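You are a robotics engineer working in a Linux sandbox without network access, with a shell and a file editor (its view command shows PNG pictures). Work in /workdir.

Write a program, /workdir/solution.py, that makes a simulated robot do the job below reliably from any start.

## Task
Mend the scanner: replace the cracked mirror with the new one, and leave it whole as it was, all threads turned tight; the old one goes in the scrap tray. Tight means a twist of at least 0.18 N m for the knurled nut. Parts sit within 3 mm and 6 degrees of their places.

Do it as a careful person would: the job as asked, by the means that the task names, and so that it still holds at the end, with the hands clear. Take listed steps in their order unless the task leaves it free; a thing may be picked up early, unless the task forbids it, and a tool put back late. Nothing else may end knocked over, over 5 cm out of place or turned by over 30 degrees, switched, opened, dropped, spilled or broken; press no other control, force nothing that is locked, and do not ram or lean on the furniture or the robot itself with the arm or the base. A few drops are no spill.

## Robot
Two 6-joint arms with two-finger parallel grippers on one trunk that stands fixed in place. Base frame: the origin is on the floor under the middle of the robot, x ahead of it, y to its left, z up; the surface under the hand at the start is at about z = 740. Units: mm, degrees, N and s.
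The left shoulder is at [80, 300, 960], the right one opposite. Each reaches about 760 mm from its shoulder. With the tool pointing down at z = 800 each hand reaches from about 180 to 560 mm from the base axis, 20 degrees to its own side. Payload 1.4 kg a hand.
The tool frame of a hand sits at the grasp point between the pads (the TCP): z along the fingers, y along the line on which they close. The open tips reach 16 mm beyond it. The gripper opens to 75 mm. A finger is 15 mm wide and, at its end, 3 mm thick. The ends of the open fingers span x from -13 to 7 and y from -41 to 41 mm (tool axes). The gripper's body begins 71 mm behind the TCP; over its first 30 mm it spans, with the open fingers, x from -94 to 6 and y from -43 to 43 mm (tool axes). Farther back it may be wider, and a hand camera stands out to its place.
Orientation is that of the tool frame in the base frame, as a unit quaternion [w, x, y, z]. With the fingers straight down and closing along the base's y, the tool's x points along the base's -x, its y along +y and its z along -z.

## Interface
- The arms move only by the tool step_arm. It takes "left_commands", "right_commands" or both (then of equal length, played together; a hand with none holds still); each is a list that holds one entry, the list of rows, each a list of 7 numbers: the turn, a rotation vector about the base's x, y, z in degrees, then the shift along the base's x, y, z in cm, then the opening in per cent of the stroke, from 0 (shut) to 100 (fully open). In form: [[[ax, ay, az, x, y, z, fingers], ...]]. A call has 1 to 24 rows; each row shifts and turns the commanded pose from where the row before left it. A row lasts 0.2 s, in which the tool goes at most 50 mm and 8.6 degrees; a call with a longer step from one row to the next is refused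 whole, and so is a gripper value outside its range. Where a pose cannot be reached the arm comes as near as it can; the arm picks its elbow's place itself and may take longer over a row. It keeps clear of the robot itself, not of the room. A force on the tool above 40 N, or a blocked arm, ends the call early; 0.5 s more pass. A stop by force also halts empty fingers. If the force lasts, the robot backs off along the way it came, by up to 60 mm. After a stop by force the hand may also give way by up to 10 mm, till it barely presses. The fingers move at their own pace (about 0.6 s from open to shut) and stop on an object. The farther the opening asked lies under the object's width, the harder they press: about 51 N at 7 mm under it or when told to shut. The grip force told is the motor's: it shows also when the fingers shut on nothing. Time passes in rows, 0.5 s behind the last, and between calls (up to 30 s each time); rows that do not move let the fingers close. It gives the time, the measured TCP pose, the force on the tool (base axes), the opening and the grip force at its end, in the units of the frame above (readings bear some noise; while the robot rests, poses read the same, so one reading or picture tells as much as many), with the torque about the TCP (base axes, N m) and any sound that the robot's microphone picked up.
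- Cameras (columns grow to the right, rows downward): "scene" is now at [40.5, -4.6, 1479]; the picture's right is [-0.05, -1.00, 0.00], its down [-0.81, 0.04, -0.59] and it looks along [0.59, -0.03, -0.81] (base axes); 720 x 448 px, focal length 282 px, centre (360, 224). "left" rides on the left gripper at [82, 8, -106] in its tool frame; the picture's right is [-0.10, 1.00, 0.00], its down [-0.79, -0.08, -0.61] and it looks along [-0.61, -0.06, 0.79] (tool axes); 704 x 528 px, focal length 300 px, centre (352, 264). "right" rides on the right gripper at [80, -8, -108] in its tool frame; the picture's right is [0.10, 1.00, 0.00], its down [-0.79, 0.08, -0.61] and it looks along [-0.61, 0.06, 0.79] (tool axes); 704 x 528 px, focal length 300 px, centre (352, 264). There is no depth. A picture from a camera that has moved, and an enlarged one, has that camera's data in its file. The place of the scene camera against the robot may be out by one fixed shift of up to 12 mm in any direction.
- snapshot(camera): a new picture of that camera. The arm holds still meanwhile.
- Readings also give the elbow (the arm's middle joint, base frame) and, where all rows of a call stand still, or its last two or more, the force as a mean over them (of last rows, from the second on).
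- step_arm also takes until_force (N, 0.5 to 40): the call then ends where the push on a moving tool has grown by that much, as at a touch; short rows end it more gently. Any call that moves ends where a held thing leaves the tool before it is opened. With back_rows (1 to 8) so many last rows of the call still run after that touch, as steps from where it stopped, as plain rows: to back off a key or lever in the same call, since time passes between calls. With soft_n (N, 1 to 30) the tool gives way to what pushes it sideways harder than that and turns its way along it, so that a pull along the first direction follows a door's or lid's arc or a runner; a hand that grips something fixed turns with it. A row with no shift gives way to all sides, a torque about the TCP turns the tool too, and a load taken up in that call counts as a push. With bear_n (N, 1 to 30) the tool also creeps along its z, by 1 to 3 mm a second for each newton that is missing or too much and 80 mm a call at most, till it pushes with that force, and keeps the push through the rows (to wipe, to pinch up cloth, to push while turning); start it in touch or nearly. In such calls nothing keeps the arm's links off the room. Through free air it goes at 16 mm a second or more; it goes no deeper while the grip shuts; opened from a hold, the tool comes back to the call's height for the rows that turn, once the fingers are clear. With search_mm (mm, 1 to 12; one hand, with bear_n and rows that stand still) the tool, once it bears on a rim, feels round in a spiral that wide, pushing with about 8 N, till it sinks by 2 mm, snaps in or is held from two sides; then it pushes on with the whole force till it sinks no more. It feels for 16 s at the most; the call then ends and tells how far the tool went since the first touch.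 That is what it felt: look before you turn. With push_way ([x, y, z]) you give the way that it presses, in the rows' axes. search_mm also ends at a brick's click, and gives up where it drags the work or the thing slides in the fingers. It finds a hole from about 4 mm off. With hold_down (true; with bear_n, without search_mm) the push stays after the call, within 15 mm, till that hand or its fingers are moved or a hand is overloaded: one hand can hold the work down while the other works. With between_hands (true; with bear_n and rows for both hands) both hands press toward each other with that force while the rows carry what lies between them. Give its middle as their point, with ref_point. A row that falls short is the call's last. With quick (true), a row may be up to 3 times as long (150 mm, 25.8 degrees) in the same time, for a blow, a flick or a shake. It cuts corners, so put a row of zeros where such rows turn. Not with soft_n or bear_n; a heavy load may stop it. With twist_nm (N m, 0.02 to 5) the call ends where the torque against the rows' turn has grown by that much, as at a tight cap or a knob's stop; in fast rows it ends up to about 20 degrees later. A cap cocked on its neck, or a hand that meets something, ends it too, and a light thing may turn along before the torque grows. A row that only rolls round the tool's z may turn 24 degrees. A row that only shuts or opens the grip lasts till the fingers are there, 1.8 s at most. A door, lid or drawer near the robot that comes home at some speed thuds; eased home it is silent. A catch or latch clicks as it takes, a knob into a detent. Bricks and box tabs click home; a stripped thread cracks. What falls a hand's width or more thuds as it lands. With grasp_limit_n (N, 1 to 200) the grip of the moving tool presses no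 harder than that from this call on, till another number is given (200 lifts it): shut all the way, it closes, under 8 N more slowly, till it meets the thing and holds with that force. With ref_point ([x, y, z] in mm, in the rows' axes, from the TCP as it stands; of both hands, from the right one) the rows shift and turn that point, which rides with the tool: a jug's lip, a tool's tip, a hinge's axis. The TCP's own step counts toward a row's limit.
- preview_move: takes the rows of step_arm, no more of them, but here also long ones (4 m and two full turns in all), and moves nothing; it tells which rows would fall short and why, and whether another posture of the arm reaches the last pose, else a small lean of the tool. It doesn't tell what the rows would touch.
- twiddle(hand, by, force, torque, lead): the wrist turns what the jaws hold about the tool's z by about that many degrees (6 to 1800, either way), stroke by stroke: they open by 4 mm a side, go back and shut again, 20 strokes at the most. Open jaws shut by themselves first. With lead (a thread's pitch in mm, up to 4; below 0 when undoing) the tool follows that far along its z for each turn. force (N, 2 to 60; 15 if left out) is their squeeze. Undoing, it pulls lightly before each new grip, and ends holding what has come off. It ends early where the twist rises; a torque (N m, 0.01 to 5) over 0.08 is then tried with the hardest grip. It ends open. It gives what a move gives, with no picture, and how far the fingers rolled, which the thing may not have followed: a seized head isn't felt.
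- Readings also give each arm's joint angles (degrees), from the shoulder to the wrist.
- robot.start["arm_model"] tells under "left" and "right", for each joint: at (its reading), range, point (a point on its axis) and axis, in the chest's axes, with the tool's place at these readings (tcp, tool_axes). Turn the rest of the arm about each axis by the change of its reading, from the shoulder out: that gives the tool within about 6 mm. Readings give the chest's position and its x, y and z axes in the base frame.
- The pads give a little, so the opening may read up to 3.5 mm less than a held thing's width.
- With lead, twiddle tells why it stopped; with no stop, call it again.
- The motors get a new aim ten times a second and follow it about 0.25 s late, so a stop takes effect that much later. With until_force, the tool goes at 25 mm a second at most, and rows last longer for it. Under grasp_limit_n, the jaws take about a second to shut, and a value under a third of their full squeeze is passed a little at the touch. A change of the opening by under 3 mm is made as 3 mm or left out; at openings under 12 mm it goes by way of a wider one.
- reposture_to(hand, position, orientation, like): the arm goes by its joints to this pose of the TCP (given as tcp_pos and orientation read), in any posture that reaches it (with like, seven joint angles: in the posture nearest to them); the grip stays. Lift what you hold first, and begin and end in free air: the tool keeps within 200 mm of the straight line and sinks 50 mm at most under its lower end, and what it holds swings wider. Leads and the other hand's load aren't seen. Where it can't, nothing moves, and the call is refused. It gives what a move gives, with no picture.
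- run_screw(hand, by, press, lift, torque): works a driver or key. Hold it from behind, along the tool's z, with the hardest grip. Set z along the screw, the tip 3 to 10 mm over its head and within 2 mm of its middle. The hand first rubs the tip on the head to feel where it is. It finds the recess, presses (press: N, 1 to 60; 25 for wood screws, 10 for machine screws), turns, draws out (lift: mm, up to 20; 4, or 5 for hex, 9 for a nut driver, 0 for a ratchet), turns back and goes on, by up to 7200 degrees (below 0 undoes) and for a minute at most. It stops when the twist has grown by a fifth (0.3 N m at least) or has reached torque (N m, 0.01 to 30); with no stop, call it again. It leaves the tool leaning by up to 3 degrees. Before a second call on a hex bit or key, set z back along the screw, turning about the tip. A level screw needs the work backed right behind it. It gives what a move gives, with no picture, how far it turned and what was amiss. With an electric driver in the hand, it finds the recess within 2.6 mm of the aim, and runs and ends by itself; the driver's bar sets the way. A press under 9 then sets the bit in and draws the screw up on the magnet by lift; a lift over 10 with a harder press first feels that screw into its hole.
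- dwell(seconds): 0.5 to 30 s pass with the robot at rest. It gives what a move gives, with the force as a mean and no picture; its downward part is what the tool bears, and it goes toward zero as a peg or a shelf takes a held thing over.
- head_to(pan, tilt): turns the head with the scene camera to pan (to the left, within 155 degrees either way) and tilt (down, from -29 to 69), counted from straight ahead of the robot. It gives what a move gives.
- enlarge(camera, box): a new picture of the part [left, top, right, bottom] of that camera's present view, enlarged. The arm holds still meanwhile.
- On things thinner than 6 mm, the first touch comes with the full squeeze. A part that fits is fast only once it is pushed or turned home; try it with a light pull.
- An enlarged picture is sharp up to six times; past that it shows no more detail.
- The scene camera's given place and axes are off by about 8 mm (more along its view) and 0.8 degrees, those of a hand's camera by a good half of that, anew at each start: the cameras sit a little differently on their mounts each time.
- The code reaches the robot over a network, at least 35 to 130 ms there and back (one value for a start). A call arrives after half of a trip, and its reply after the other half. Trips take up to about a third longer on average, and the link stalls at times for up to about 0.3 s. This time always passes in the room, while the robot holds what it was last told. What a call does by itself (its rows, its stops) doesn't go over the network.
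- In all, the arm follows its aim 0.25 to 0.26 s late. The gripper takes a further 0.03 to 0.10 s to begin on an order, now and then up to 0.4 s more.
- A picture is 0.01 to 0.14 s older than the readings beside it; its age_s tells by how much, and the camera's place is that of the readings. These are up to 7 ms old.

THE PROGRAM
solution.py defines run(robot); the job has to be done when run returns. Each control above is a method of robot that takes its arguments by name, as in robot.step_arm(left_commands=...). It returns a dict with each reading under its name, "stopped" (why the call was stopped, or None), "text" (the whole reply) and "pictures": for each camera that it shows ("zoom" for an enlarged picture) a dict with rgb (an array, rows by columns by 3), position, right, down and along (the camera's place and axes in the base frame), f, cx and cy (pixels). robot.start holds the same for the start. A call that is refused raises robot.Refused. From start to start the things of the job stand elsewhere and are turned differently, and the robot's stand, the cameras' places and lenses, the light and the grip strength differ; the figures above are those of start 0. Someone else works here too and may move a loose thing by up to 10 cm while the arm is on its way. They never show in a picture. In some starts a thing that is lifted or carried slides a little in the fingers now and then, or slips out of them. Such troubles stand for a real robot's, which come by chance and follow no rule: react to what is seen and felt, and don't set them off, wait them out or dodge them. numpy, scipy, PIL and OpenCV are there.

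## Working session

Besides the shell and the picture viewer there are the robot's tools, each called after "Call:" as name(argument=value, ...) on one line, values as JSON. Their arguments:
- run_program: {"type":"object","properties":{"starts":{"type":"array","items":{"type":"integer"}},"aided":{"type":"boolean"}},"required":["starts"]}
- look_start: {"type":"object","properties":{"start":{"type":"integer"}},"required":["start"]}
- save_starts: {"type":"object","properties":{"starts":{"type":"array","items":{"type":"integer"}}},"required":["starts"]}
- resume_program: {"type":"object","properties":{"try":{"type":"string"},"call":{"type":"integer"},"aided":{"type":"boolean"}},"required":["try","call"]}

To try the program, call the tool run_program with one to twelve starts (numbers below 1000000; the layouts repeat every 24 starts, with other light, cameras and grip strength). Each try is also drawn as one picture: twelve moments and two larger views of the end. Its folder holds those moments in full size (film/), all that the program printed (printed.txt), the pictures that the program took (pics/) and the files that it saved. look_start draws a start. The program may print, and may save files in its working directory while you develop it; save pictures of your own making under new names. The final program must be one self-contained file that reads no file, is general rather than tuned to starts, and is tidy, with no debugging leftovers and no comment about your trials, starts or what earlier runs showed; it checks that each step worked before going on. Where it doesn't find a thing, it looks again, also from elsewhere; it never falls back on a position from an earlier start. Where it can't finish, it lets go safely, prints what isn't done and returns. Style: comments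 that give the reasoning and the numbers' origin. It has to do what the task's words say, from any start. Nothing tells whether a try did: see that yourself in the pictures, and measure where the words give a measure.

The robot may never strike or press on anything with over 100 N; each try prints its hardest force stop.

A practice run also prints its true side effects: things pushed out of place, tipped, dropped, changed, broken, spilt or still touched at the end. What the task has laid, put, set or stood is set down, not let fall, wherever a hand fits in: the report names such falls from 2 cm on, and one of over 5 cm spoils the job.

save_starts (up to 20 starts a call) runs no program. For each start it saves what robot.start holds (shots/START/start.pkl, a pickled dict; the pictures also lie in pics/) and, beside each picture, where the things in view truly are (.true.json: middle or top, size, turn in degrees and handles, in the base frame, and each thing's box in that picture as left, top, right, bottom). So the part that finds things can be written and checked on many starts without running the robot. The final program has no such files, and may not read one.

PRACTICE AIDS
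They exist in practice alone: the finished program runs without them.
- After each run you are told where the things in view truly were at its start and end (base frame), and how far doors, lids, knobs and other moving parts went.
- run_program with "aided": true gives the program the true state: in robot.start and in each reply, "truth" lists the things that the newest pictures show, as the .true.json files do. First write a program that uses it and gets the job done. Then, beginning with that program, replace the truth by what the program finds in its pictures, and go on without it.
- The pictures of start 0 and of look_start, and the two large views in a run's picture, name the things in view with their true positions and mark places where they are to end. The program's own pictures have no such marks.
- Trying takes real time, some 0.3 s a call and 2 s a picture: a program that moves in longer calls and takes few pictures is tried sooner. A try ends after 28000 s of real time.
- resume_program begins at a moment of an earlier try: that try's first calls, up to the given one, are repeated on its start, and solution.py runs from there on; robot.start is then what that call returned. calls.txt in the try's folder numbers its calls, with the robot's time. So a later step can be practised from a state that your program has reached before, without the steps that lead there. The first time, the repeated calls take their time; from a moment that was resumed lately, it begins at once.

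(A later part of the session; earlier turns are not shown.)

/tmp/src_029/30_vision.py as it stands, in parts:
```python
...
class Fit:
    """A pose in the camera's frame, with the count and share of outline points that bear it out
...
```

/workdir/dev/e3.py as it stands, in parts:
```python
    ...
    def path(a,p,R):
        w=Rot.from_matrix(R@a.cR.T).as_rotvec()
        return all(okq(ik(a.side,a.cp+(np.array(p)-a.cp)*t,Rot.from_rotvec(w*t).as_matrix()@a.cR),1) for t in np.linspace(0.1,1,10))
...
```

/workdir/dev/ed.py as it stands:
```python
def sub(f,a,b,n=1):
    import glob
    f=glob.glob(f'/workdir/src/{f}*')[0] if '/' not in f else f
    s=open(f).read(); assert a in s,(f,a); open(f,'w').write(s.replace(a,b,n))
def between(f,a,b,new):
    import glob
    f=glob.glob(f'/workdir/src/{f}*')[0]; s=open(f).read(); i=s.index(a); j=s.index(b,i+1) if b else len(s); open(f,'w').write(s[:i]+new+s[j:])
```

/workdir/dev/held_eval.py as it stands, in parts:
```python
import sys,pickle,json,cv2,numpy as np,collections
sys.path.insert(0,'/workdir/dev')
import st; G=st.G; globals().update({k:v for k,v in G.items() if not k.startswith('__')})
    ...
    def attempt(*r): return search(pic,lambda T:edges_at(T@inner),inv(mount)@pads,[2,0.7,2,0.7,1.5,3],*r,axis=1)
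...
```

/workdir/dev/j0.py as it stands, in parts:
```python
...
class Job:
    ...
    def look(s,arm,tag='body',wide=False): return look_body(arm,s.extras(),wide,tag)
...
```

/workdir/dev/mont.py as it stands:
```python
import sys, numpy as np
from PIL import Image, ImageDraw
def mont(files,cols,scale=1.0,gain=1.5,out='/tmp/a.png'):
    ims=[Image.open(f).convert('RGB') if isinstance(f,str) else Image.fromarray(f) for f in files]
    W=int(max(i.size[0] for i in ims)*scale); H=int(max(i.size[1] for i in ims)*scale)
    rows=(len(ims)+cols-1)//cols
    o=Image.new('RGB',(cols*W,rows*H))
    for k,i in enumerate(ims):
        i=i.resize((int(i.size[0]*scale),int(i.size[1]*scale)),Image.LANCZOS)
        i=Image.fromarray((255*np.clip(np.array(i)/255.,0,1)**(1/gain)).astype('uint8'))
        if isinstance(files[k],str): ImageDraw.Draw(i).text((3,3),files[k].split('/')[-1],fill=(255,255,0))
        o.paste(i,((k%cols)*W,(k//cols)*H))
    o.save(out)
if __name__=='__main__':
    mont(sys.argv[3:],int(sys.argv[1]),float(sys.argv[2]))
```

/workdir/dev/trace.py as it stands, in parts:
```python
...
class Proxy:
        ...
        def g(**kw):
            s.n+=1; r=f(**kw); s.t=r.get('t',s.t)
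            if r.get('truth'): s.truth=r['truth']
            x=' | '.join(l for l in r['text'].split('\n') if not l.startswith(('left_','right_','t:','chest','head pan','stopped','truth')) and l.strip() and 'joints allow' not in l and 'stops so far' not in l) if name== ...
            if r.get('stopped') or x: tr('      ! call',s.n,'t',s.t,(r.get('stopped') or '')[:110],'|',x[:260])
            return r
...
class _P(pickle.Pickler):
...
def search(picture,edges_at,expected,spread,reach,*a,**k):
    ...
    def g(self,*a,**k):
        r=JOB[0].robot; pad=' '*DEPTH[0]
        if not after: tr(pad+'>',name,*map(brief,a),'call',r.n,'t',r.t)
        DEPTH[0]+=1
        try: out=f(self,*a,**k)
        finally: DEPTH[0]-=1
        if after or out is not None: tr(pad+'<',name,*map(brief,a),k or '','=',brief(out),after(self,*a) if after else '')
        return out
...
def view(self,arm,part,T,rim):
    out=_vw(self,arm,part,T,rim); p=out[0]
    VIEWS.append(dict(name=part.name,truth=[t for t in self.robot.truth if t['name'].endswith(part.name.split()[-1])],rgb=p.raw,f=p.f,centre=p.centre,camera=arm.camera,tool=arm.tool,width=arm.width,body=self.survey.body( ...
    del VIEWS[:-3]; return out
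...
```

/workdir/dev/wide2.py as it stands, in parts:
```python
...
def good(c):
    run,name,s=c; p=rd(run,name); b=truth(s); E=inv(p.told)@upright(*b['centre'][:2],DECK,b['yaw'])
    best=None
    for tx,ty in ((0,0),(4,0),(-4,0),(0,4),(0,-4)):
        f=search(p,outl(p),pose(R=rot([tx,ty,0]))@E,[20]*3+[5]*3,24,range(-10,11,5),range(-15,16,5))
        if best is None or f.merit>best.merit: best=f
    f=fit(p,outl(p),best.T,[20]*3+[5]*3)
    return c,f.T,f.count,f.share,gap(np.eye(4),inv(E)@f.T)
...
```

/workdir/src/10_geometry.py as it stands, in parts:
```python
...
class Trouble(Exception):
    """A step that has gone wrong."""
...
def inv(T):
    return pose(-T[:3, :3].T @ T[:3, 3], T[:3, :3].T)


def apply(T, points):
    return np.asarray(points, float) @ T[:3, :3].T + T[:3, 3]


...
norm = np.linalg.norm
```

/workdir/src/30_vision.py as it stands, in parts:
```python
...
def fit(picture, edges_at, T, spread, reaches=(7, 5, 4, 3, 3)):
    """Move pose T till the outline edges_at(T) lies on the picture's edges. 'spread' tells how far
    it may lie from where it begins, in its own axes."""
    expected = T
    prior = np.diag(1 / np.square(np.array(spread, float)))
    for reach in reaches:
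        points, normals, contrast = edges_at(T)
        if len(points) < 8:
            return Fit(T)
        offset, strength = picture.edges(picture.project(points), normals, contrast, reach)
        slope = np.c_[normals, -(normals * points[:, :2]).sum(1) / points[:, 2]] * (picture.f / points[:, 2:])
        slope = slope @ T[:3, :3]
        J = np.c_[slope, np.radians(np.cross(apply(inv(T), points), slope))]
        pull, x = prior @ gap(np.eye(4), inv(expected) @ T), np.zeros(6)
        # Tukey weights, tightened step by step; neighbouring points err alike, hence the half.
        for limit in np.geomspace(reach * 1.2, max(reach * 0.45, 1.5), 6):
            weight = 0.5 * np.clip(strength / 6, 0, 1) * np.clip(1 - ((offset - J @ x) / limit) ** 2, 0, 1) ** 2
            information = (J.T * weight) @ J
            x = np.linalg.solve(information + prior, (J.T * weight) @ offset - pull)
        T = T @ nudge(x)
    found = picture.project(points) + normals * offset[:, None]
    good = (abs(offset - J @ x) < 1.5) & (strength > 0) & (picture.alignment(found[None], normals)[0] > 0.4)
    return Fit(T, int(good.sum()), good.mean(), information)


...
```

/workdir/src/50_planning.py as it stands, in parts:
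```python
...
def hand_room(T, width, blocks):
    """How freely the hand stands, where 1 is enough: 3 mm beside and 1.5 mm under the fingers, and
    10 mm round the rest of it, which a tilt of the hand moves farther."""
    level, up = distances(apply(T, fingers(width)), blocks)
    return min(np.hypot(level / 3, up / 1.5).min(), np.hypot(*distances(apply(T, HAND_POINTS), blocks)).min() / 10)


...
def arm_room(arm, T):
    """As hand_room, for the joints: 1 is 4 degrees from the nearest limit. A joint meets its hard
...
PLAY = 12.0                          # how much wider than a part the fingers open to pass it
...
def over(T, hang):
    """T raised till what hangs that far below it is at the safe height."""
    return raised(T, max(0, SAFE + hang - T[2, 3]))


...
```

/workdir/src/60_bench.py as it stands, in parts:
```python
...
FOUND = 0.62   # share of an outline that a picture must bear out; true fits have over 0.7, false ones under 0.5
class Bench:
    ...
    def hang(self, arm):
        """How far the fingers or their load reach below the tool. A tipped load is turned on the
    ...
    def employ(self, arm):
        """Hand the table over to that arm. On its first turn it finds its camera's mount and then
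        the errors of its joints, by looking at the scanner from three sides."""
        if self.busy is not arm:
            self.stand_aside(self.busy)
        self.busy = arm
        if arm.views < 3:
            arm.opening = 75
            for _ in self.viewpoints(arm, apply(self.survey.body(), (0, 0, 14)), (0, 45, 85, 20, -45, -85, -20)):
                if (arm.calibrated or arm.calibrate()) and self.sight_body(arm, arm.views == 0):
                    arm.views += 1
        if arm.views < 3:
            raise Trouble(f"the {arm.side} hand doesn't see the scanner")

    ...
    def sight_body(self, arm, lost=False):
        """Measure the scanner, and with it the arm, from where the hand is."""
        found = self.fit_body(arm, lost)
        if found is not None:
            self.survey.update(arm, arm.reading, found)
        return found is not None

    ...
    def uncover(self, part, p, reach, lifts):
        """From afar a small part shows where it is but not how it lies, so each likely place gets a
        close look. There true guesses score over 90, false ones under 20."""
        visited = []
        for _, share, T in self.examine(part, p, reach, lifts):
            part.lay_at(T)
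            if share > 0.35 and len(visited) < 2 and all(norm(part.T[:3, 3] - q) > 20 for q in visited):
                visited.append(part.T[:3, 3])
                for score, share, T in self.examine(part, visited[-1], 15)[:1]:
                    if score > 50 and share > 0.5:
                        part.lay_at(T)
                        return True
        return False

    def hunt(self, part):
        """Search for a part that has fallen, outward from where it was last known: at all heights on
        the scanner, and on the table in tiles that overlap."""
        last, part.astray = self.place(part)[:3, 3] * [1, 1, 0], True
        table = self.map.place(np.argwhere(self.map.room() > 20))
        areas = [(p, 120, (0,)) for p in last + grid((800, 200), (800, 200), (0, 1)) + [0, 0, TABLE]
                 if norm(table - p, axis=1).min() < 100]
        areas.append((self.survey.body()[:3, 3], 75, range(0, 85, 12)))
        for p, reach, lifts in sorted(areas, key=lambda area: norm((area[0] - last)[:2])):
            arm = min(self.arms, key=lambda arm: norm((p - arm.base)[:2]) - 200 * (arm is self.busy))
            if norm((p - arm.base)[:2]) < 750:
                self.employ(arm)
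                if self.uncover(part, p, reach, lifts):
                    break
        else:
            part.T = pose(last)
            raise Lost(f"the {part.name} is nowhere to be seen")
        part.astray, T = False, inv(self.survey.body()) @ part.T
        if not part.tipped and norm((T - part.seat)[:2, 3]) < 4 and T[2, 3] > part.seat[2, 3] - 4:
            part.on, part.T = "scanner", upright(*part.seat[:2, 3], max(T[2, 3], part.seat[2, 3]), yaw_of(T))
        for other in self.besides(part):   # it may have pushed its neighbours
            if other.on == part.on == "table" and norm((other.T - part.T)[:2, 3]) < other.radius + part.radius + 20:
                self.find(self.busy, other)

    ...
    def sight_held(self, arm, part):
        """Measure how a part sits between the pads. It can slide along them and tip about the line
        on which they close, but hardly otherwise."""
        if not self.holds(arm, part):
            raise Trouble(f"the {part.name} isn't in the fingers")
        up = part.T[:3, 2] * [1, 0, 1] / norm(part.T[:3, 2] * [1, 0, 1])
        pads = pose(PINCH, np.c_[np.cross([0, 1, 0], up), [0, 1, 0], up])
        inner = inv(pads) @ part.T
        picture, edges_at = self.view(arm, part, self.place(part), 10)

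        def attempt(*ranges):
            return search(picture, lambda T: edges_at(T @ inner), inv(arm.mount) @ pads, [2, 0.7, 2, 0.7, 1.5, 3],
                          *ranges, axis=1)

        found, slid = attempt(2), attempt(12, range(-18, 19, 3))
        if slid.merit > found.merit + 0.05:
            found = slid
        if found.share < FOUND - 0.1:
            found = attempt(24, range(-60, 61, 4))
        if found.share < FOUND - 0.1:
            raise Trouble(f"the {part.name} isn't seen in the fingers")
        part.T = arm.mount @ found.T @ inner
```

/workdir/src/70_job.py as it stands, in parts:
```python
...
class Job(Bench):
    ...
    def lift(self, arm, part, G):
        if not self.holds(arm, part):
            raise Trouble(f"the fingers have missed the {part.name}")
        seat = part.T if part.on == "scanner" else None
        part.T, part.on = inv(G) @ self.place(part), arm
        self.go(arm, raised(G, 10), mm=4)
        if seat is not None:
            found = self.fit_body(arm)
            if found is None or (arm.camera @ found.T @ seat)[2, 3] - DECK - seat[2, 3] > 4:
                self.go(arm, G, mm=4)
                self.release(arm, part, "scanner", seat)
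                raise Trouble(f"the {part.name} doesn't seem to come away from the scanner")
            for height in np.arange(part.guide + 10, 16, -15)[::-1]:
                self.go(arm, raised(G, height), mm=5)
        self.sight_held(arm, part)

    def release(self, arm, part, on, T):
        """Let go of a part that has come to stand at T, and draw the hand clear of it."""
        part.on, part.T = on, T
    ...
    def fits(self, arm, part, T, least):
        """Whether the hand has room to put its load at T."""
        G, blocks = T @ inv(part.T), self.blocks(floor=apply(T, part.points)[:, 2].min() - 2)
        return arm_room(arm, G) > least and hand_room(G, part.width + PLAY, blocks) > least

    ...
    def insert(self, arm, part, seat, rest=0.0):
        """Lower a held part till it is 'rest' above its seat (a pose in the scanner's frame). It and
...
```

```bash
cd /workdir && cat /tmp/t3.py; python3 /tmp/t3.py runs/039_start96/ex_6.pkl; grep -h "examine#" runs/03[1-9]_start*/trace.txt | grep "\] 15 \[" | sed 's/  */ /g' | awk '{print}' | cut -c1-200 | sed -E 's/examine#[0-9]+ \[[^]]*\] 15 //' | awk -F';' '{print $1, $3}' | cut -c1-150 | sort -t']' -k2 -n | tail -60
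```

```text
import sys; sys.path.insert(0,'/tmp')
from t2 import *
def show(f):
    p,r,v=pickle.load(open(f,'rb')); part=mkparts()[v[0]['name']]; V=mkviews(v,1); best=(-999,)
    for rest in part.rests:
        part.lay(*rest)
        for picture,camera,others in V:
            f_=search(picture,lambda T:visible_edges(picture,part.model,T,others),inv(camera)@pose(p),[4,4,3,4,4,10],15,part.yaws_to_search()); T=camera@f_.T
            fs=[fit(pp,lambda T:visible_edges(pp,part.model,T,o),inv(c)@T,[2]*6,(4,3,3)) for pp,c,o in V]
            sc=sum(x.count*(2-.8/x.share) for x in fs if x.count>10)
            if sc>best[0]: best=(sc,rest,fs)
    part.lay(*best[1]); ims=[]; print(f[-22:],round(best[0]),best[1],[(x.count,float(round(x.share,2))) for x in best[2]])
    for (pp,c,o),x in zip(V,best[2]):
        im=cv2.resize(pp.raw[...,::-1],None,fx=2,fy=2); pts,n,cc=visible_edges(pp,part.model,x.T,o); m=(pp.project(x.T[:3,3])*2).astype(int).clip(200,[1208,856])
        for u in pp.project(pts): cv2.circle(im,tuple((u*2+.5).astype(int)),2,(0,255,0),-1)
        ims.append(im[m[1]-200:m[1]+200,m[0]-200:m[0]+200])
    return np.hstack(ims+[ims[0]*0]*(3-len(ims)))
cv2.imwrite('/tmp/a.png',np.vstack([show('/workdir/runs/'+f) for f in sys.argv[1:]]))
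 [586.9 -67.4 741.1 y-31.7 t34.5] -11 0.00  [([513.0, 122.0, 754.0], 105.0, 90), ([413.0, -406.0, 854.0], -168.0, 0)]
 [250.1 -404.5 768.5 y13.6 t92.5] -7 0.00  [([564.0, -134.0, 768.0], 149.0, 90)]
 [611.0 -439.2 749.9 y-98.8 t84.4] -6 0.34  [([513.0, 122.0, 754.0], 105.0, 90), ([413.0, -406.0, 854.0], -168.0, 0)]
 [490.4 -115.8 815.9 y4.9 t121.8] -1 0.00  [([473.0, -95.0, 866.0], -25.0, 60)]
 [([473.0, -95.0, 866.0], -25.0, 60)] 
 [([473.0, -95.0, 866.0], -25.0, 60)] 
 [414.3 -489.3 740.0 y-0.0 t0.0] 0 0.00  [([513.0, 122.0, 754.0], 105.0, 90), ([413.0, -406.0, 854.0], -168.0, 0)]
 [421.5 -78.7 754.4 y0.7 t179.7] 0.00  [423.5 -78.7 743.9 y176.6 t35.6] 0.00
 [501.6 -363.6 739.7 y0.0 t0.0] 0 0.00  [([424.0, -176.0, 747.0], 12.0, 0), ([391.0, -593.0, 747.0], -47.0, 180)]
 [569.5 -285.8 740.5 y0.8 t2.3] 0 0.00  [([513.0, 122.0, 754.0], 105.0, 90), ([413.0, -406.0, 854.0], -168.0, 0)]
 [432.5 41.1 754.3 y34.1 t91.6] 0.51  [455.8 39.0 740.6 y0.1 t0.8] 0.00
 [431.0 41.2 754.4 y35.3 t90.6] 0.52  [451.5 47.4 741.5 y0.3 t1.2] 0.00
 [430.6 -514.0 753.5 y55.1 t89.7] 0.64  [438.1 -496.5 759.2 y-122.3 t91.9] 0.44
 [330.5 -408.1 751.8 y87.5 t90.8] 0.66  [329.7 -408.7 751.8 y88.9 t88.9] 0.54
 [348.3 -89.9 752.8 y72.8 t88.1] 0.67  [354.2 -74.8 743.9 y-118.7 t37.4] 0.45
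 [330.9 -406.6 737.8 y3.0 t0.9] 0.71  [330.7 -406.3 737.7 y-7.5 t1.9] 0.66
 [444.7 -238.4 753.8 y-0.9 t178.5] 0.71  [444.8 -239.2 743.4 y143.8 t31.7] 0.00
 [473.7 -286.0 753.6 y1.7 t178.1] 0.72  [472.7 -286.3 736.4 y0.8 t2.2] 0.65
 [359.5 -480.7 740.0 y6.6 t0.7] 0.73  [359.1 -481.1 739.9 y-3.8 t1.5] 0.68
 [444.2 -515.9 740.2 y10.5 t2.6] 0.74  [444.4 -515.5 740.7 y-6.8 t1.4] 0.74
 [443.5 -508.0 755.4 y0.8 t177.6] 0.76  [442.7 -506.7 758.0 y3.8 t177.9] 0.77
 [372.1 15.6 736.8 y2.4 t1.7] 0.82  [372.5 15.1 737.4 y1.1 t2.5] 0.72
 [367.8 -281.7 772.0 y95.7 t179.4] 0.86  [364.2 -279.9 774.5 y98.7 t175.4] 0.58
 [416.0 -83.3 801.6 y-1.7 t177.9] 0.86  [415.3 -83.0 800.7 y-0.8 t178.0] 0.77
 [443.6 -233.5 767.2 y11.5 t123.4] 0.88  [441.3 -233.9 768.9 y9.7 t122.0] 0.87
 [359.3 -378.0 741.4 y114.7 t0.1] 0.96  [358.9 -379.9 740.1 y114.5 t0.8] 0.95
 [347.3 -487.3 741.5 y5.9 t0.7] 0.97  [348.9 -486.6 741.0 y6.1 t0.3] 0.97
 [233.9 -200.5 767.4 y0.8 t90.8] 1 0.00  [([564.0, -134.0, 768.0], 149.0, 90)]
 [599.4 -233.4 751.2 y117.3 t84.2] 5 0.00  [([513.0, 122.0, 754.0], 105.0, 90), ([413.0, -406.0, 854.0], -168.0, 0)]
 [643.5 -181.3 742.8 y0.8 t4.4] 12 0.00  [([513.0, 122.0, 754.0], 105.0, 90), ([413.0, -406.0, 854.0], -168.0, 0)]
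 [463.9 -288.5 790.1 y-9.2 t38.7] 15 0.28  [([424.0, -176.0, 747.0], 12.0, 0), ([391.0, -593.0, 747.0], -47.0, 180)]
 [610.1 -457.2 750.1 y81.8 t94.9] 22 0.32  [([513.0, 122.0, 754.0], 105.0, 90), ([413.0, -406.0, 854.0], -168.0, 0)]
 [714.7 -338.9 744.5 y-1.1 t36.7] 74 0.59  [([424.0, -176.0, 747.0], 12.0, 0), ([391.0, -593.0, 747.0], -47.0, 180)]
 [302.2 -85.7 745.0 y-6.4 t7.6] 82 0.52  [([299.0, -88.0, 757.0], 22.0, 22)]
 [509.1 -324.6 809.2 y127.2 t92.8] 125 0.57  [([506.0, -314.0, 814.0], -142.0, 90)]
 [488.3 -190.8 738.3 y-2.2 t1.5] 173 0.70  [([499.0, -201.0, 747.0], 65.0, 0), ([506.0, -324.0, 854.0], -125.0, 0)]
 [449.9 -63.4 786.9 y0.9 t0.4] 186 0.96  [([460.0, -65.0, 795.0], -106.0, 0)]
 [432.9 187.3 766.5 y115.8 t89.6] 324 0.75  [([401.0, 206.0, 768.0], -155.0, 90)]
 [243.8 -44.2 741.1 y-3.2 t0.7] 352 0.88  [([240.0, -48.0, 749.0], 29.0, 0)]
 [427.9 -243.2 766.1 y17.9 t90.0] 356 0.72  [([462.0, -244.0, 768.0], -73.0, 90)]
 [432.1 -82.2 766.3 y30.1 t90.0] 371 0.73  [([466.0, -80.0, 768.0], 120.0, 90)]
 [539.9 -145.2 766.6 y60.1 t89.8] 376 0.77  [([564.0, -134.0, 768.0], 149.0, 90)]
 [480.1 -282.3 763.8 y34.0 t90.2] 390 0.80  [([502.0, -264.0, 768.0], -56.0, 90)]
 [436.9 -38.5 740.2 y156.6 t0.7] 398 0.90  [([427.0, -38.0, 764.0], 158.0, 0), ([614.0, 250.0, 768.0], -45.0, 0)]
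 [406.4 -379.0 739.3 y146.5 t0.7] 422 0.89  [([417.0, -380.0, 764.0], 145.0, 0), ([504.0, 55.0, 768.0], -147.0, 0)]
 [364.8 -122.0 739.9 y-2.1 t0.7] 466 0.90  [([367.0, -120.0, 749.0], -168.0, 0)]
 [483.7 -26.1 746.3 y-78.9 t0.7] 498 0.96  [([575.0, -216.0, 764.0], 86.0, 0), ([478.0, -32.0, 768.0], -80.0, 0)]
 [405.8 250.0 738.2 y-2.5 t0.3] 507 0.86  [([385.0, 245.0, 766.0], -4.0, 180)]
 [463.8 -143.6 739.9 y-75.3 t0.4] 514 0.95  [([653.0, -197.0, 764.0], -175.0, 0), ([466.0, -141.0, 764.0], -74.0, 0)]
 [364.3 -84.9 737.7 y-1.3 t0.2] 518 0.82  [([379.0, -89.0, 766.0], -92.0, 0)]
 [399.5 -249.2 749.2 y80.0 t15.5] 524 0.90  [([411.0, -253.0, 764.0], -98.0, 16)]
 [496.6 -274.0 861.1 y98.8 t0.5] 525 0.93  [([501.0, -279.0, 876.0], -81.0, 0)]
 [355.5 53.2 739.4 y-1.2 t0.7] 534 0.88  [([360.0, 52.0, 766.0], 113.0, 180)]
 [395.6 -440.1 737.5 y3.7 t0.7] 538 0.90  [([398.0, -433.0, 766.0], 2.0, 180)]
 [359.0 2.6 739.6 y-2.1 t0.3] 544 0.86  [([372.0, -2.0, 766.0], -81.0, 0)]
 [497.1 358.1 738.5 y0.0 t0.7] 544 0.85  [([478.0, 350.0, 766.0], 144.0, 0)]
 [397.6 -101.7 737.8 y-0.7 t0.4] 591 0.93  [([410.0, -112.0, 766.0], 79.0, 180)]
 [331.2 -226.4 738.5 y149.1 t0.6] 609 0.97  [([336.0, -227.0, 756.0], -31.0, 0)]
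 [359.3 -318.3 740.7 y136.6 t0.8] 610 0.97  [([376.0, -319.0, 756.0], -43.0, 0)]
 [416.6 -327.3 739.6 y127.9 t0.9] 618 0.97  [([424.0, -321.0, 756.0], -52.0, 0)]Traceback (most recent call last):
  File "/tmp/t3.py", line 18, in <module>
    cv2.imwrite('/tmp/a.png',np.vstack([show('/workdir/runs/'+f) for f in sys.argv[1:]]))
                                        ~~~~^^^^^^^^^^^^^^^^^^^^
  File "/tmp/t3.py", line 4, in show
    p,r,v=pickle.load(open(f,'rb')); part=mkparts()[v[0]['name']]; V=mkviews(v,1); best=(-999,)
                      ~~~~^^^^^^^^
FileNotFoundError: [Errno 2] No such file or directory: '/workdir/runs/runs/039_start96/ex_6.pkl'
```

View /tmp/a.png

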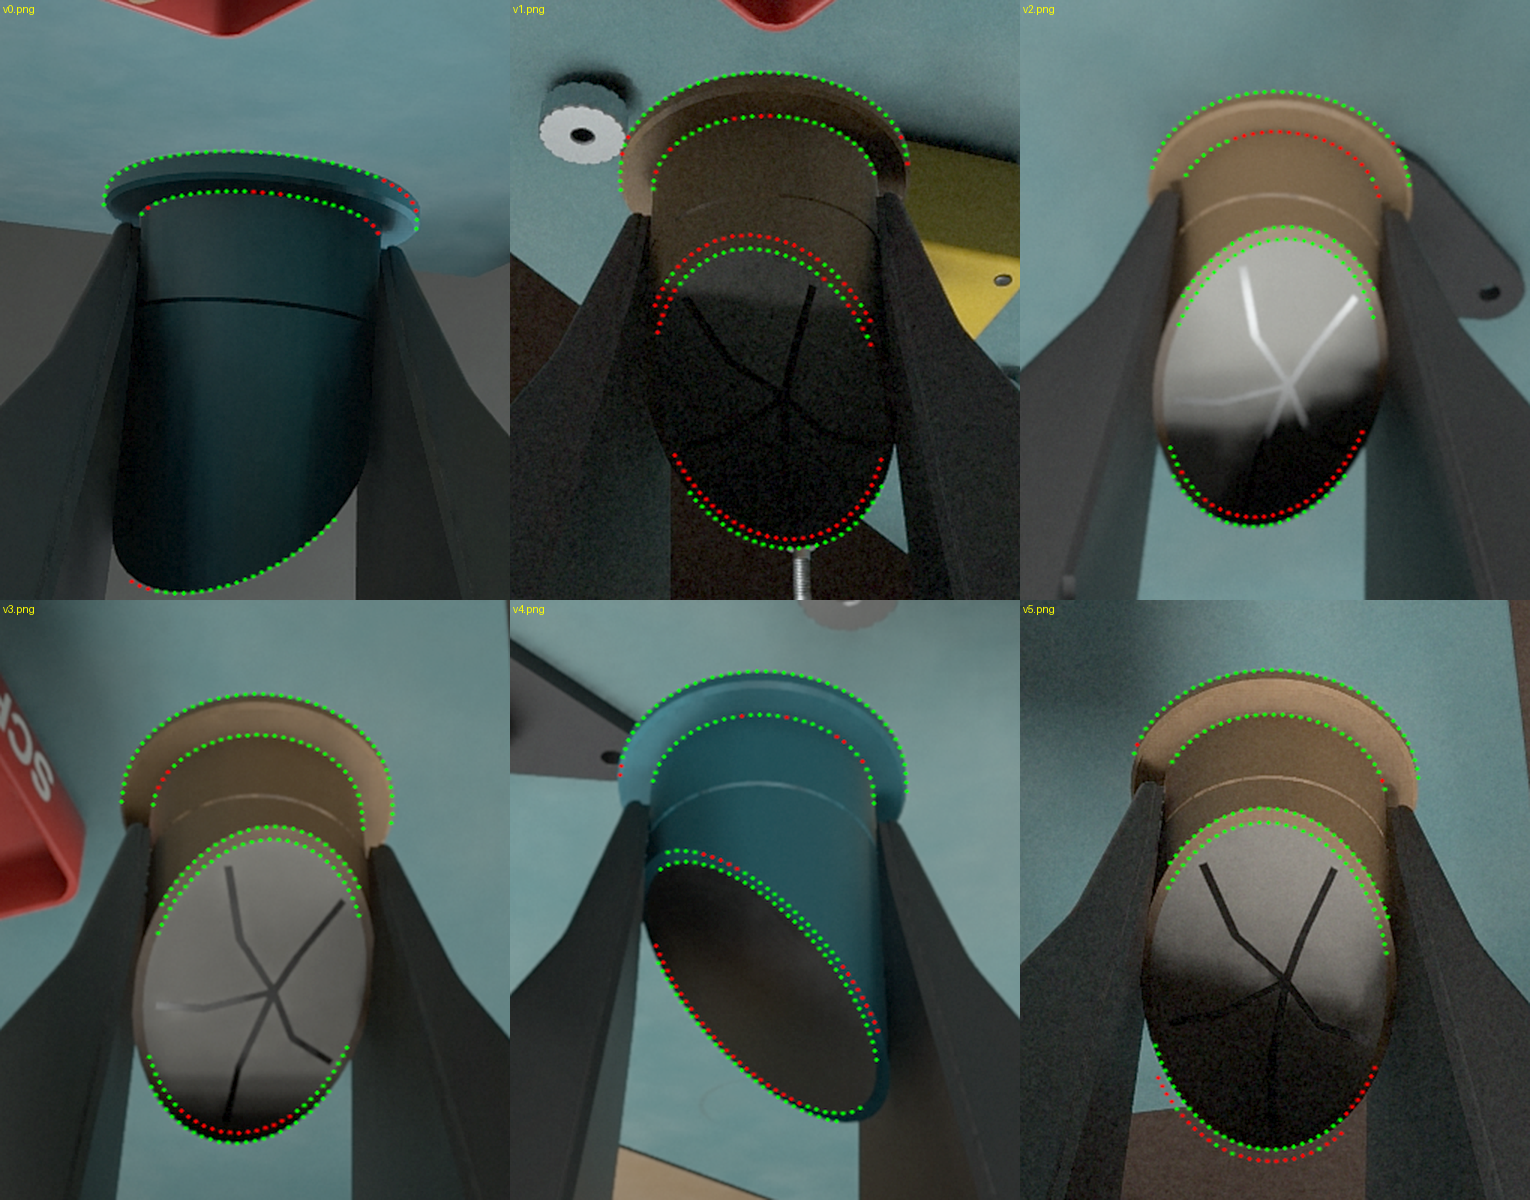

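```bash
cd /workdir && python3 /tmp/t3.py 039_start96/ex_6.pkl; grep -l "302.2 -85.7 745.0" runs/03*/trace.txt
```

```text
s/039_start96/ex_6.pkl 74 (36, 0) [(40, 0.63), (40, 0.59), (34, 0.56)]
runs/039_start105/trace.txt
```

View /tmp/a.png

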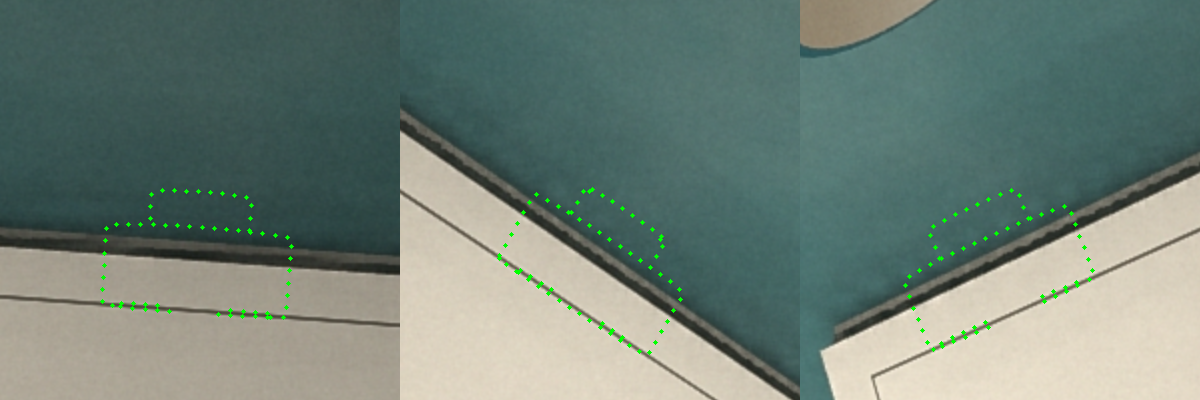

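```bash
cd /workdir && cat > /tmp/p.py <<'E'
import sys; sys.path.insert(0,'/workdir/dev')
from ed import *
sub('30','''    return Fit(T, int(good.sum()), good.mean(), information)''',
'''    # Parallel lines bear out much of an oblong outline, so the direction with the least support counts too.
    weakest = np.linalg.eigvals(np.linalg.solve(normals.T @ normals + np.eye(2), normals[good].T @ normals[good]))
    return Fit(T, int(good.sum()), min(good.mean(), 2.5 * weakest.real.min()), information)''')
E
python3 /tmp/p.py; python3 /tmp/t3.py 039_start96/ex_6.pkl; grep -E "TEST DROP|examine#|TROUBLE" runs/039_start102/trace.txt | sed 's/  */ /g' | cut -c1-125; grep -E "TEST DROP|examine#|TROUBLE|< rescue|! call" runs/039_start107/trace.txt | sed 's/  */ /g' | cut -c1-200
```

```text
s/039_start96/ex_6.pkl -25 (90, 0) [(6, 0.06), (21, 0.25), (7, 0.09)]
!!! TROUBLE TEST DROP of the nut at [50. 40.]
 examine#1 [ 505.2 -341.2 740. ] 120 [607.1 -456.0 753.0 y89.5 t90.8] 17 0.00; [575.7 -225.3 743.4 y-18.4 t38.0] 9 0.40; [([5
 examine#2 [ 581.4 -227.2 739.1] 15 [599.4 -233.4 751.2 y117.3 t84.2] 5 0.00; [606.2 -233.4 751.1 y164.1 t89.3] -19 0.00; [([
 examine#3 [ 581.2 -282. 740.3] 15 [569.5 -285.8 740.5 y0.8 t2.3] 0 0.00; [582.7 -284.4 752.1 y-135.6 t87.9] -37 0.00; [([513
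 examine#4 [ 465.4 -391.5 786. ] 75 [504.7 -363.3 858.5 y97.1 t86.4] 28 0.00; [438.0 -349.0 836.7 y-61.2 t37.2] 23 0.00; [([5
 examine#5 [ 305.2 -341.2 740. ] 120 [216.8 -217.8 752.6 y176.2 t88.3] 8 0.00; [197.7 -261.8 740.4 y1.0 t0.5] 0 0.00; [([513.
 examine#6 [ 505.2 -541.2 740. ] 120 [598.5 -456.8 752.8 y79.1 t95.5] 21 0.41; [600.5 -456.8 752.9 y93.5 t88.6] 12 0.35; [([5
 examine#7 [ 600.4 -447.2 738.3] 15 [610.1 -457.2 750.1 y81.8 t94.9] 22 0.32; [601.6 -435.6 752.4 y-83.6 t94.3] -22 0.27; [([
 examine#8 [ 505.2 -141.2 740. ] 120 [594.2 -22.7 752.7 y-82.0 t93.9] 17 0.00; [603.4 -221.9 753.4 y-91.6 t91.7] 10 0.00; [([
 examine#9 [ 630.2 -180.9 741.7] 15 [643.5 -181.3 742.8 y0.8 t4.4] 12 0.00; [633.5 -182.5 754.4 y6.1 t87.9] 1 0.00; [([513.0,
 examine#10 [594.4 -78.4 739. ] 15 [586.9 -67.4 741.1 y-31.7 t34.5] -11 0.00; [607.7 -91.8 739.3 y-0.8 t3.5] -34 0.00; [([513
 examine#11 [ 705.2 -541.2 740. ] 120 [([513.0, 122.0, 754.0], 105.0, 90), ([413.0, -406.0, 854.0], -168.0, 0)]
 examine#12 [ 305.2 -541.2 740. ] 120 [398.2 -509.1 744.0 y-20.2 t36.3] 3 0.34; [438.5 -467.2 753.2 y150.7 t88.3] 0 0.00; [([
 examine#13 [ 305.2 -141.2 740. ] 120 [215.3 -184.2 753.4 y-179.7 t91.9] 7 0.00; [390.1 -147.7 739.7 y0.2 t0.3] 0 0.00; [([51
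 examine#14 [ 505.2 -741.2 740. ] 120 [549.6 -759.4 744.2 y-2.3 t36.1] 14 0.00; [532.6 -828.2 744.2 y-96.4 t38.0] 9 0.00; [([
!!! TROUBLE the right hand was stopped: out of reach
 examine#15 [ 545.1 -822.4 740. ] 120 [([513.0, 122.0, 754.0], 105.0, 90), ([413.0, -406.0, 854.0], -168.0, 0)]
 examine#16 [ 345.1 -822.4 740. ] 120 [222.3 -866.5 752.8 y-0.1 t92.6] 3 0.00; [243.3 -848.0 743.6 y-93.6 t37.4] 2 0.00; [([5
 examine#17 [ 545.1 -622.4 740. ] 120 [602.5 -676.9 744.3 y-7.4 t35.2] 8 0.00; [645.3 -717.5 739.5 y-0.1 t0.3] 0 0.00; [([513
 examine#18 [ 345.1 -622.4 740. ] 120 [335.4 -602.8 744.4 y7.3 t37.0] 0 0.00; [458.3 -551.9 739.7 y-0.0 t0.9] 0 0.00; [([513.
 examine#19 [ 545.1 -422.4 740. ] 120 [651.6 -297.4 745.1 y9.6 t43.7] 28 0.00; [669.8 -373.2 753.2 y168.3 t86.9] 27 0.00; [([
 examine#20 [ 600.5 -447. 739. ] 15 [611.0 -439.2 749.9 y-98.8 t84.4] -6 0.34; [608.8 -438.6 753.7 y-101.6 t90.9] -14 0.30; [
 examine#21 [ 465.4 -391.5 786. ] 75 [422.3 -335.2 873.1 y-41.5 t34.7] 31 0.00; [429.9 -370.7 815.8 y-58.8 t37.7] 25 0.00; [(
 examine#22 [ 145.1 -622.4 740. ] 120 [88.1 -661.1 753.9 y38.8 t91.3] 18 0.00; [219.5 -508.9 744.1 y-23.1 t36.6] 17 0.00; [([
 examine#23 [ 345.1 -422.4 740. ] 120 [409.0 -511.5 744.9 y-37.5 t38.5] 9 0.00; [407.7 -523.0 743.6 y60.7 t36.8] 4 0.00; [([5
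 examine#24 [ 414.3 -489.3 740. ] 15 [414.3 -489.3 740.0 y-0.0 t0.0] 0 0.00; [415.5 -489.6 755.0 y0.5 t176.5] 0 0.00; [([513.
 examine#25 [ 145.1 -422.4 740. ] 120 [([513.0, 122.0, 754.0], 105.0, 90), ([413.0, -406.0, 854.0], -168.0, 0)]
 examine#26 [ 545.1 -222.4 740. ] 120 [655.2 -283.9 744.4 y23.8 t40.9] 17 0.00; [648.3 -197.7 739.9 y-0.8 t3.6] 16 0.00; [([5
 examine#27 [ 345.1 -222.4 740. ] 120 [394.2 -336.9 744.1 y-81.7 t38.9] 19 0.43; [399.7 -336.7 745.1 y-82.9 t37.9] 9 0.40; [(
!!! TROUBLE the cracked mirror has been moved
!!! TROUBLE TEST DROP of the light shield at [-1. 1.]
 examine#1 [ 499.6 -284.8 740. ] 120 [532.5 -345.7 762.9 y-48.3 t88.6] 17 0.00; [550.1 -363.3 739.1 y-1.9 t0.8] 4 0.00; [([506.0, -314.0, 814.0], -142.0, 90)]
 examine#2 [ 500.3 -284.6 786. ] 75 [509.7 -324.4 810.1 y125.5 t93.4] 94 0.72; [544.6 -251.0 893.6 y81.9 t90.5] 35 0.37; [([506.0, -314.0, 814.0], -142.0, 90)]
 examine#3 [ 504.5 -317. 785.6] 15 [509.1 -324.6 809.2 y127.2 t92.8] 125 0.57; [499.4 -311.4 811.1 y-54.4 t86.2] 105 0.63; [([506.0, -314.0, 814.0], -142.0, 90)]
!!! TROUBLE no hand can get at the light shield
!!! TROUBLE no hand can get at the light shield
!!! TROUBLE no hand can get at the light shield
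!!! TROUBLE no hand can get at the light shield
 < rescue light shield = (right 0 180 None False) 
 ! call 542 t 920.0 stopped in row 8 (right hand): the force on the tool passed its limit at 43 N (the readings are from after the | 
!!! TROUBLE the right hand was stopped: stopped in row 8 (right hand): the force on the tool passed its limit at 43 N (the readings are from after the stop); the commanded pose is now the measured one
!!! TROUBLE no hand can get at the light shield
!!! TROUBLE no hand can get at the light shield
```

```bash
cd /workdir && cat > /tmp/p.py <<'E'
import sys; sys.path.insert(0,'/workdir/dev')
from ed import *
sub('60','''        """Measure how a part sits between the pads. It can slide along them and tip about the line
        on which they close, but hardly otherwise."""''','''        """Measure how a part sits between the pads. It can slide along them and tip about the line
        on which they close, but hardly otherwise. The fingers' opening already shows that it is
        there, so a poorer fit will do than elsewhere. Tells if it was seen."""''')
sub('60','''        if found.share < FOUND - 0.1:
            found = attempt(24, range(-60, 61, 4))
        if found.share < FOUND - 0.1:
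            raise Trouble(f"the {part.name} isn't seen in the fingers")
        part.T = arm.mount @ found.T @ inner
''','''        if found.share < FOUND - 0.1:
            slid = attempt(24, range(-60, 61, 4))
            found = slid if slid.merit > found.merit + 0.1 else found
        if found.share > FOUND - 0.2:
            part.T = arm.mount @ found.T @ inner
        return found.share > FOUND - 0.2
''')
sub('70','''                self.sight_held(arm, part)
                if not self.sight_body(arm):
                    raise Trouble("the scanner isn't seen")
                if not self.fits''','''                if not self.sight_held(arm, part):
                    raise Trouble(f"the {part.name} isn't seen in the fingers")
                if not self.sight_body(arm):
                    raise Trouble("the scanner isn't seen")
                if not self.fits''')
sub('70','''        """Whether the hand has room to put its load at T."""
        G, blocks = T @ inv(part.T), self.blocks(floor=apply(T, part.points)[:, 2].min() - 2)
        return arm_room(arm, G) > least and hand_room(G, part.width + PLAY, blocks) > least''',
'''        """Whether the hand has room to put its load at T, and to rise again, which takes less."""
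        G, blocks = T @ inv(part.T), self.blocks(floor=apply(T, part.points)[:, 2].min() - 2)
        rising = arm_room(arm, over(G, self.hang(arm))) + 2
        return min(arm_room(arm, G), rising, hand_room(G, part.width + PLAY, blocks)) > least''')
sub('60','''            if norm((p - arm.base)[:2]) < 750:
                self.employ(arm)
                if self.uncover(part, p, reach, lifts):
                    break
''','''            if norm((p - arm.base)[:2]) < 750:
                with suppress(Trouble):   # a place that the hand can't get to mustn't end the search
                    self.employ(arm)
                    if self.uncover(part, p, reach, lifts):
                        break
''')
sub('60','''        close look. There true guesses score over 90, false ones under 20."""''',
'''        close look. A score of 50 there takes some 30 agreeing points in each view."""''')
sub('60','''by looking at the scanner from three sides."""''','''by looking at the scanner from several sides."""''')
E
python3 /tmp/p.py; awk 'length>120{print FILENAME": "FNR": "length}' src/*.py; grep -n "TROUBLE\|tight\|< sink\|feel_in" runs/039_start101/trace.txt | sed 's/  */ /g' | cut -c1-150 | head -50
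```

```text
src/60_bench.py: 198: 128
src/60_bench.py: 253: 121
src/70_job.py: 42: 121
155: < sink 10 4 = True F[-4. 1.5 7.9] Tz 0.07 w 25.6 part-in-body [ -95.9 100.3 -109.3 -1.1 -0.8 55.5]
245: < sink 10 4 = True F[ 1.6 -1.4 6.7] Tz 0.00 w 25.6 part-in-body [ -80.6 3.9 -108.2 -0.3 -0.1 -134.9]
271: < sink 10 4 = True F[ 0.2 -0.1 6.8] Tz -0.01 w 30.8 part-in-body [-54.1 223.5 -99.1 -0. 0.2 25.3]
295:!!! TROUBLE TEST DROP of the window at [-29. 304.]
331: < sink 10 4 = True F[-2.8 -0.7 7. ] Tz -0.03 w 55.2 part-in-body [ 0.9 340.1 -47.4 0.1 -0. -4.8]
357: < sink 10 4 = True F[-0.1 0.4 6.7] Tz -0.04 w 45.6 part-in-body [ 29.3 140. -48.1 0. -0.1 -14.9]
388: < sink 10 4 = True F[-1.4 -0.2 6.4] Tz 0.00 w 28.8 part-in-body [-92.2 316.8 -47. -0.2 -0. -34.5]
411: < sink 10 4 = False F[-6.1 0.3 6.9] Tz 0.00 w 28.8 part-in-body [145.5 208.5 -43.6 0.3 -0.9 -49.9]
453: < sink 10 4 = True F[-1.3 -0.5 6.8] Tz -0.04 w 28.8 part-in-body [-115.3 -99.6 -47.7 -0.1 -0.2 -44.6]
477:!!! TROUBLE TEST DROP of the new mirror at [-35. -37.]
566: < sink 10 4 = True F[ 0.2 -1.4 6.5] Tz 0.04 w 28.8 part-in-body [-116.2 -99. -46.3 0.4 -0.2 45.2]
594:!!! TROUBLE the hand has no room to fit the new mirror
601: < sink 10 4 = True F[-3.3 -0. 7. ] Tz -0.03 w 28.8 part-in-body [-79.8 318.9 -47.2 -0.5 0.2 43.3]
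630: < sink 22.1 5 = True F[-0.5 0.3 7.3] Tz 0.00 w 28.8 part-in-body [ 0.4 -0.5 -2.2 0.1 -0.2 0.1]
663: < sink 50.4 5 = True F[-1.1 1. 6.9] Tz 0.01 w 46.0 part-in-body [-0. -0.7 -2.1 -0.1 -0.2 -0.3]
698: < sink 22.2 5 = True F[-1.9 1.1 6.8] Tz -0.02 w 55.2 part-in-body [ 0.2 -0.4 -2.5 0. -0.3 -50.1]
731: < sink 23.0 5 = True F[-2.8 1.6 5.8] Tz -0.02 w 30.8 part-in-body [ 0.4 -0. -1.5 -0. -0.4 -0.2]
740:=== step 12 put a nut on and turn it tight call 883 t 1594.8
764: < sink 11.4 5 = True F[ 2.1 -1.8 7.1] Tz -0.01 w 25.6 part-in-body [-0.1 0.4 4.1 0.1 -0.1 0.1]
831: > tighten left nut 20 45.0 -105.0 call 997 t 1841.0
841:=== step 13 put a nut on and turn it tight call 1018 t 1867.1
865: < sink 11.0 5 = True F[ 1.2 -0.1 6.7] Tz 0.02 w 25.2 part-in-body [-0.2 -2.2 3.4 -1.2 -0.2 -0. ]
972: > tighten left nut 35 21.9 -68.1 call 1178 t 2233.3
```

```bash
cd /workdir && cat > dev/stats.py <<'E'
"""margins of the fits in a run's traces"""
import sys,re,glob,collections,numpy as np
S=collections.defaultdict(list); miss=collections.Counter()
for f in sorted(glob.glob(f'/workdir/runs/{sys.argv[1]}_start*/trace.txt')):
    last=None; nf=0
    for l in open(f):
        m=re.search(r'fit#(\d+) reach (\d+) n (\d+) share ([\d.-]+)',l)
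        if m: last=(int(m[3]),float(m[4])); nf+=1; continue
        m=re.search(r'< (sight\w*) \w+ ([a-z ]*?) *(False|True|\(|=)',l)
        if m and last:
            k=(m[1],m[2].strip()); ok=not re.search(r'= (None|False) *(\[|$)',l) or m[1]=='sight_held'
            S[k].append(last+(ok,nf))
        nf=0
for k,v in sorted(S.items()):
    v=np.array(v,float); g=v[v[:,2]>0]
    print('%-32s n %4d unseen %3d wide %3d share p0/p5/p50 %s count p0/p5 %s'%(' '.join(k),len(v),(v[:,2]==0).sum(),(v[:,3]>1+(k[0]=='sight_held')).sum(),np.percentile(g[:,1],[0,5,50]).round(2),np.percentile(g[:,0],[0,5]).round()))
E
python3 dev/stats.py 039; grep -h "sight_seated . *nut\|sight_seated right nut\|sight_seated left nut" runs/039_start97/trace.txt | sed -E 's/.*= //' | awk '{printf "%s ",$3}'
```

```text
sight cracked mirror             n   36 unseen   0 wide   2 share p0/p5/p50 [0.84 0.88 0.96] count p0/p5 [193. 204.]
sight laser head                 n   30 unseen   0 wide   0 share p0/p5/p50 [0.95 0.95 0.98] count p0/p5 [176. 178.]
sight light shield               n   44 unseen   2 wide   5 share p0/p5/p50 [0.52 0.53 0.9 ] count p0/p5 [43. 48.]
sight new mirror                 n   66 unseen   0 wide  14 share p0/p5/p50 [0.78 0.81 0.95] count p0/p5 [134. 152.]
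sight nut                        n   64 unseen   0 wide   2 share p0/p5/p50 [0.52 0.56 0.74] count p0/p5 [33. 45.]
sight scrap tray                 n   24 unseen   0 wide  12 share p0/p5/p50 [0.79 0.83 0.93] count p0/p5 [77. 93.]
sight window                     n   32 unseen   0 wide   2 share p0/p5/p50 [0.69 0.72 0.82] count p0/p5 [171. 174.]
sight_body                       n  764 unseen   0 wide  16 share p0/p5/p50 [0.79 0.92 0.97] count p0/p5 [49. 72.]
sight_held cracked mirror        n   38 unseen   0 wide  10 share p0/p5/p50 [0.65 0.67 0.84] count p0/p5 [108. 112.]
sight_held laser head            n   47 unseen   0 wide  10 share p0/p5/p50 [0.74 0.78 0.87] count p0/p5 [107. 109.]
sight_held light shield          n   51 unseen   0 wide  11 share p0/p5/p50 [0.81 0.82 0.91] count p0/p5 [137. 147.]
sight_held new mirror            n   49 unseen   0 wide   0 share p0/p5/p50 [0.75 0.81 0.87] count p0/p5 [80. 86.]
sight_held nut                   n   93 unseen   0 wide  23 share p0/p5/p50 [0.65 0.72 0.81] count p0/p5 [38. 42.]
sight_held window                n   56 unseen   0 wide  10 share p0/p5/p50 [0.55 0.6  0.72] count p0/p5 [114. 129.]
sight_seated cracked mirror      n   10 unseen   0 wide   0 share p0/p5/p50 [0.73 0.73 0.94] count p0/p5 [112. 113.]
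sight_seated laser head          n    8 unseen   0 wide   0 share p0/p5/p50 [0.85 0.86 0.9 ] count p0/p5 [129. 133.]
sight_seated light shield        n    9 unseen   0 wide   0 share p0/p5/p50 [0.95 0.95 0.97] count p0/p5 [84. 88.]
sight_seated new mirror          n   10 unseen   0 wide   0 share p0/p5/p50 [0.91 0.91 0.98] count p0/p5 [153. 154.]
sight_seated nut                 n  239 unseen   4 wide   0 share p0/p5/p50 [0.63 0.66 0.75] count p0/p5 [47. 53.]
sight_seated window              n    9 unseen   0 wide   0 share p0/p5/p50 [0.63 0.63 0.66] count p0/p5 [124. 124.]
60.6 62.3 63.9 65.7 65.8 60.4 62.0 63.5 65.3 65.4 66.3 63.9 62.4 60.7 59.7 59.8 60.0 66.0 63.9 62.0 60.3 59.4 59.1 
```

```bash
cd /workdir && pick(){ for d in $1; do grep -B1 -E "$2" runs/039_start$d/trace.txt | grep "fit#" | sed -E 's/.*fit#([0-9]+).*share ([0-9.]+).*/\2 \1/' | sort | head -1 | while read s n; do printf "runs/039_start$d/fit_%04d.jpg " $n; done; done; }; A=$(pick "97 98 100" "sight_seated .* window"); B=$(pick "97 98 100" "sight_seated .* nut"); C=$(pick "97 98 100" "< sight .* nut"); python3 dev/mont.py 3 0.72 $A $B $C
```

```text
(no output)
```

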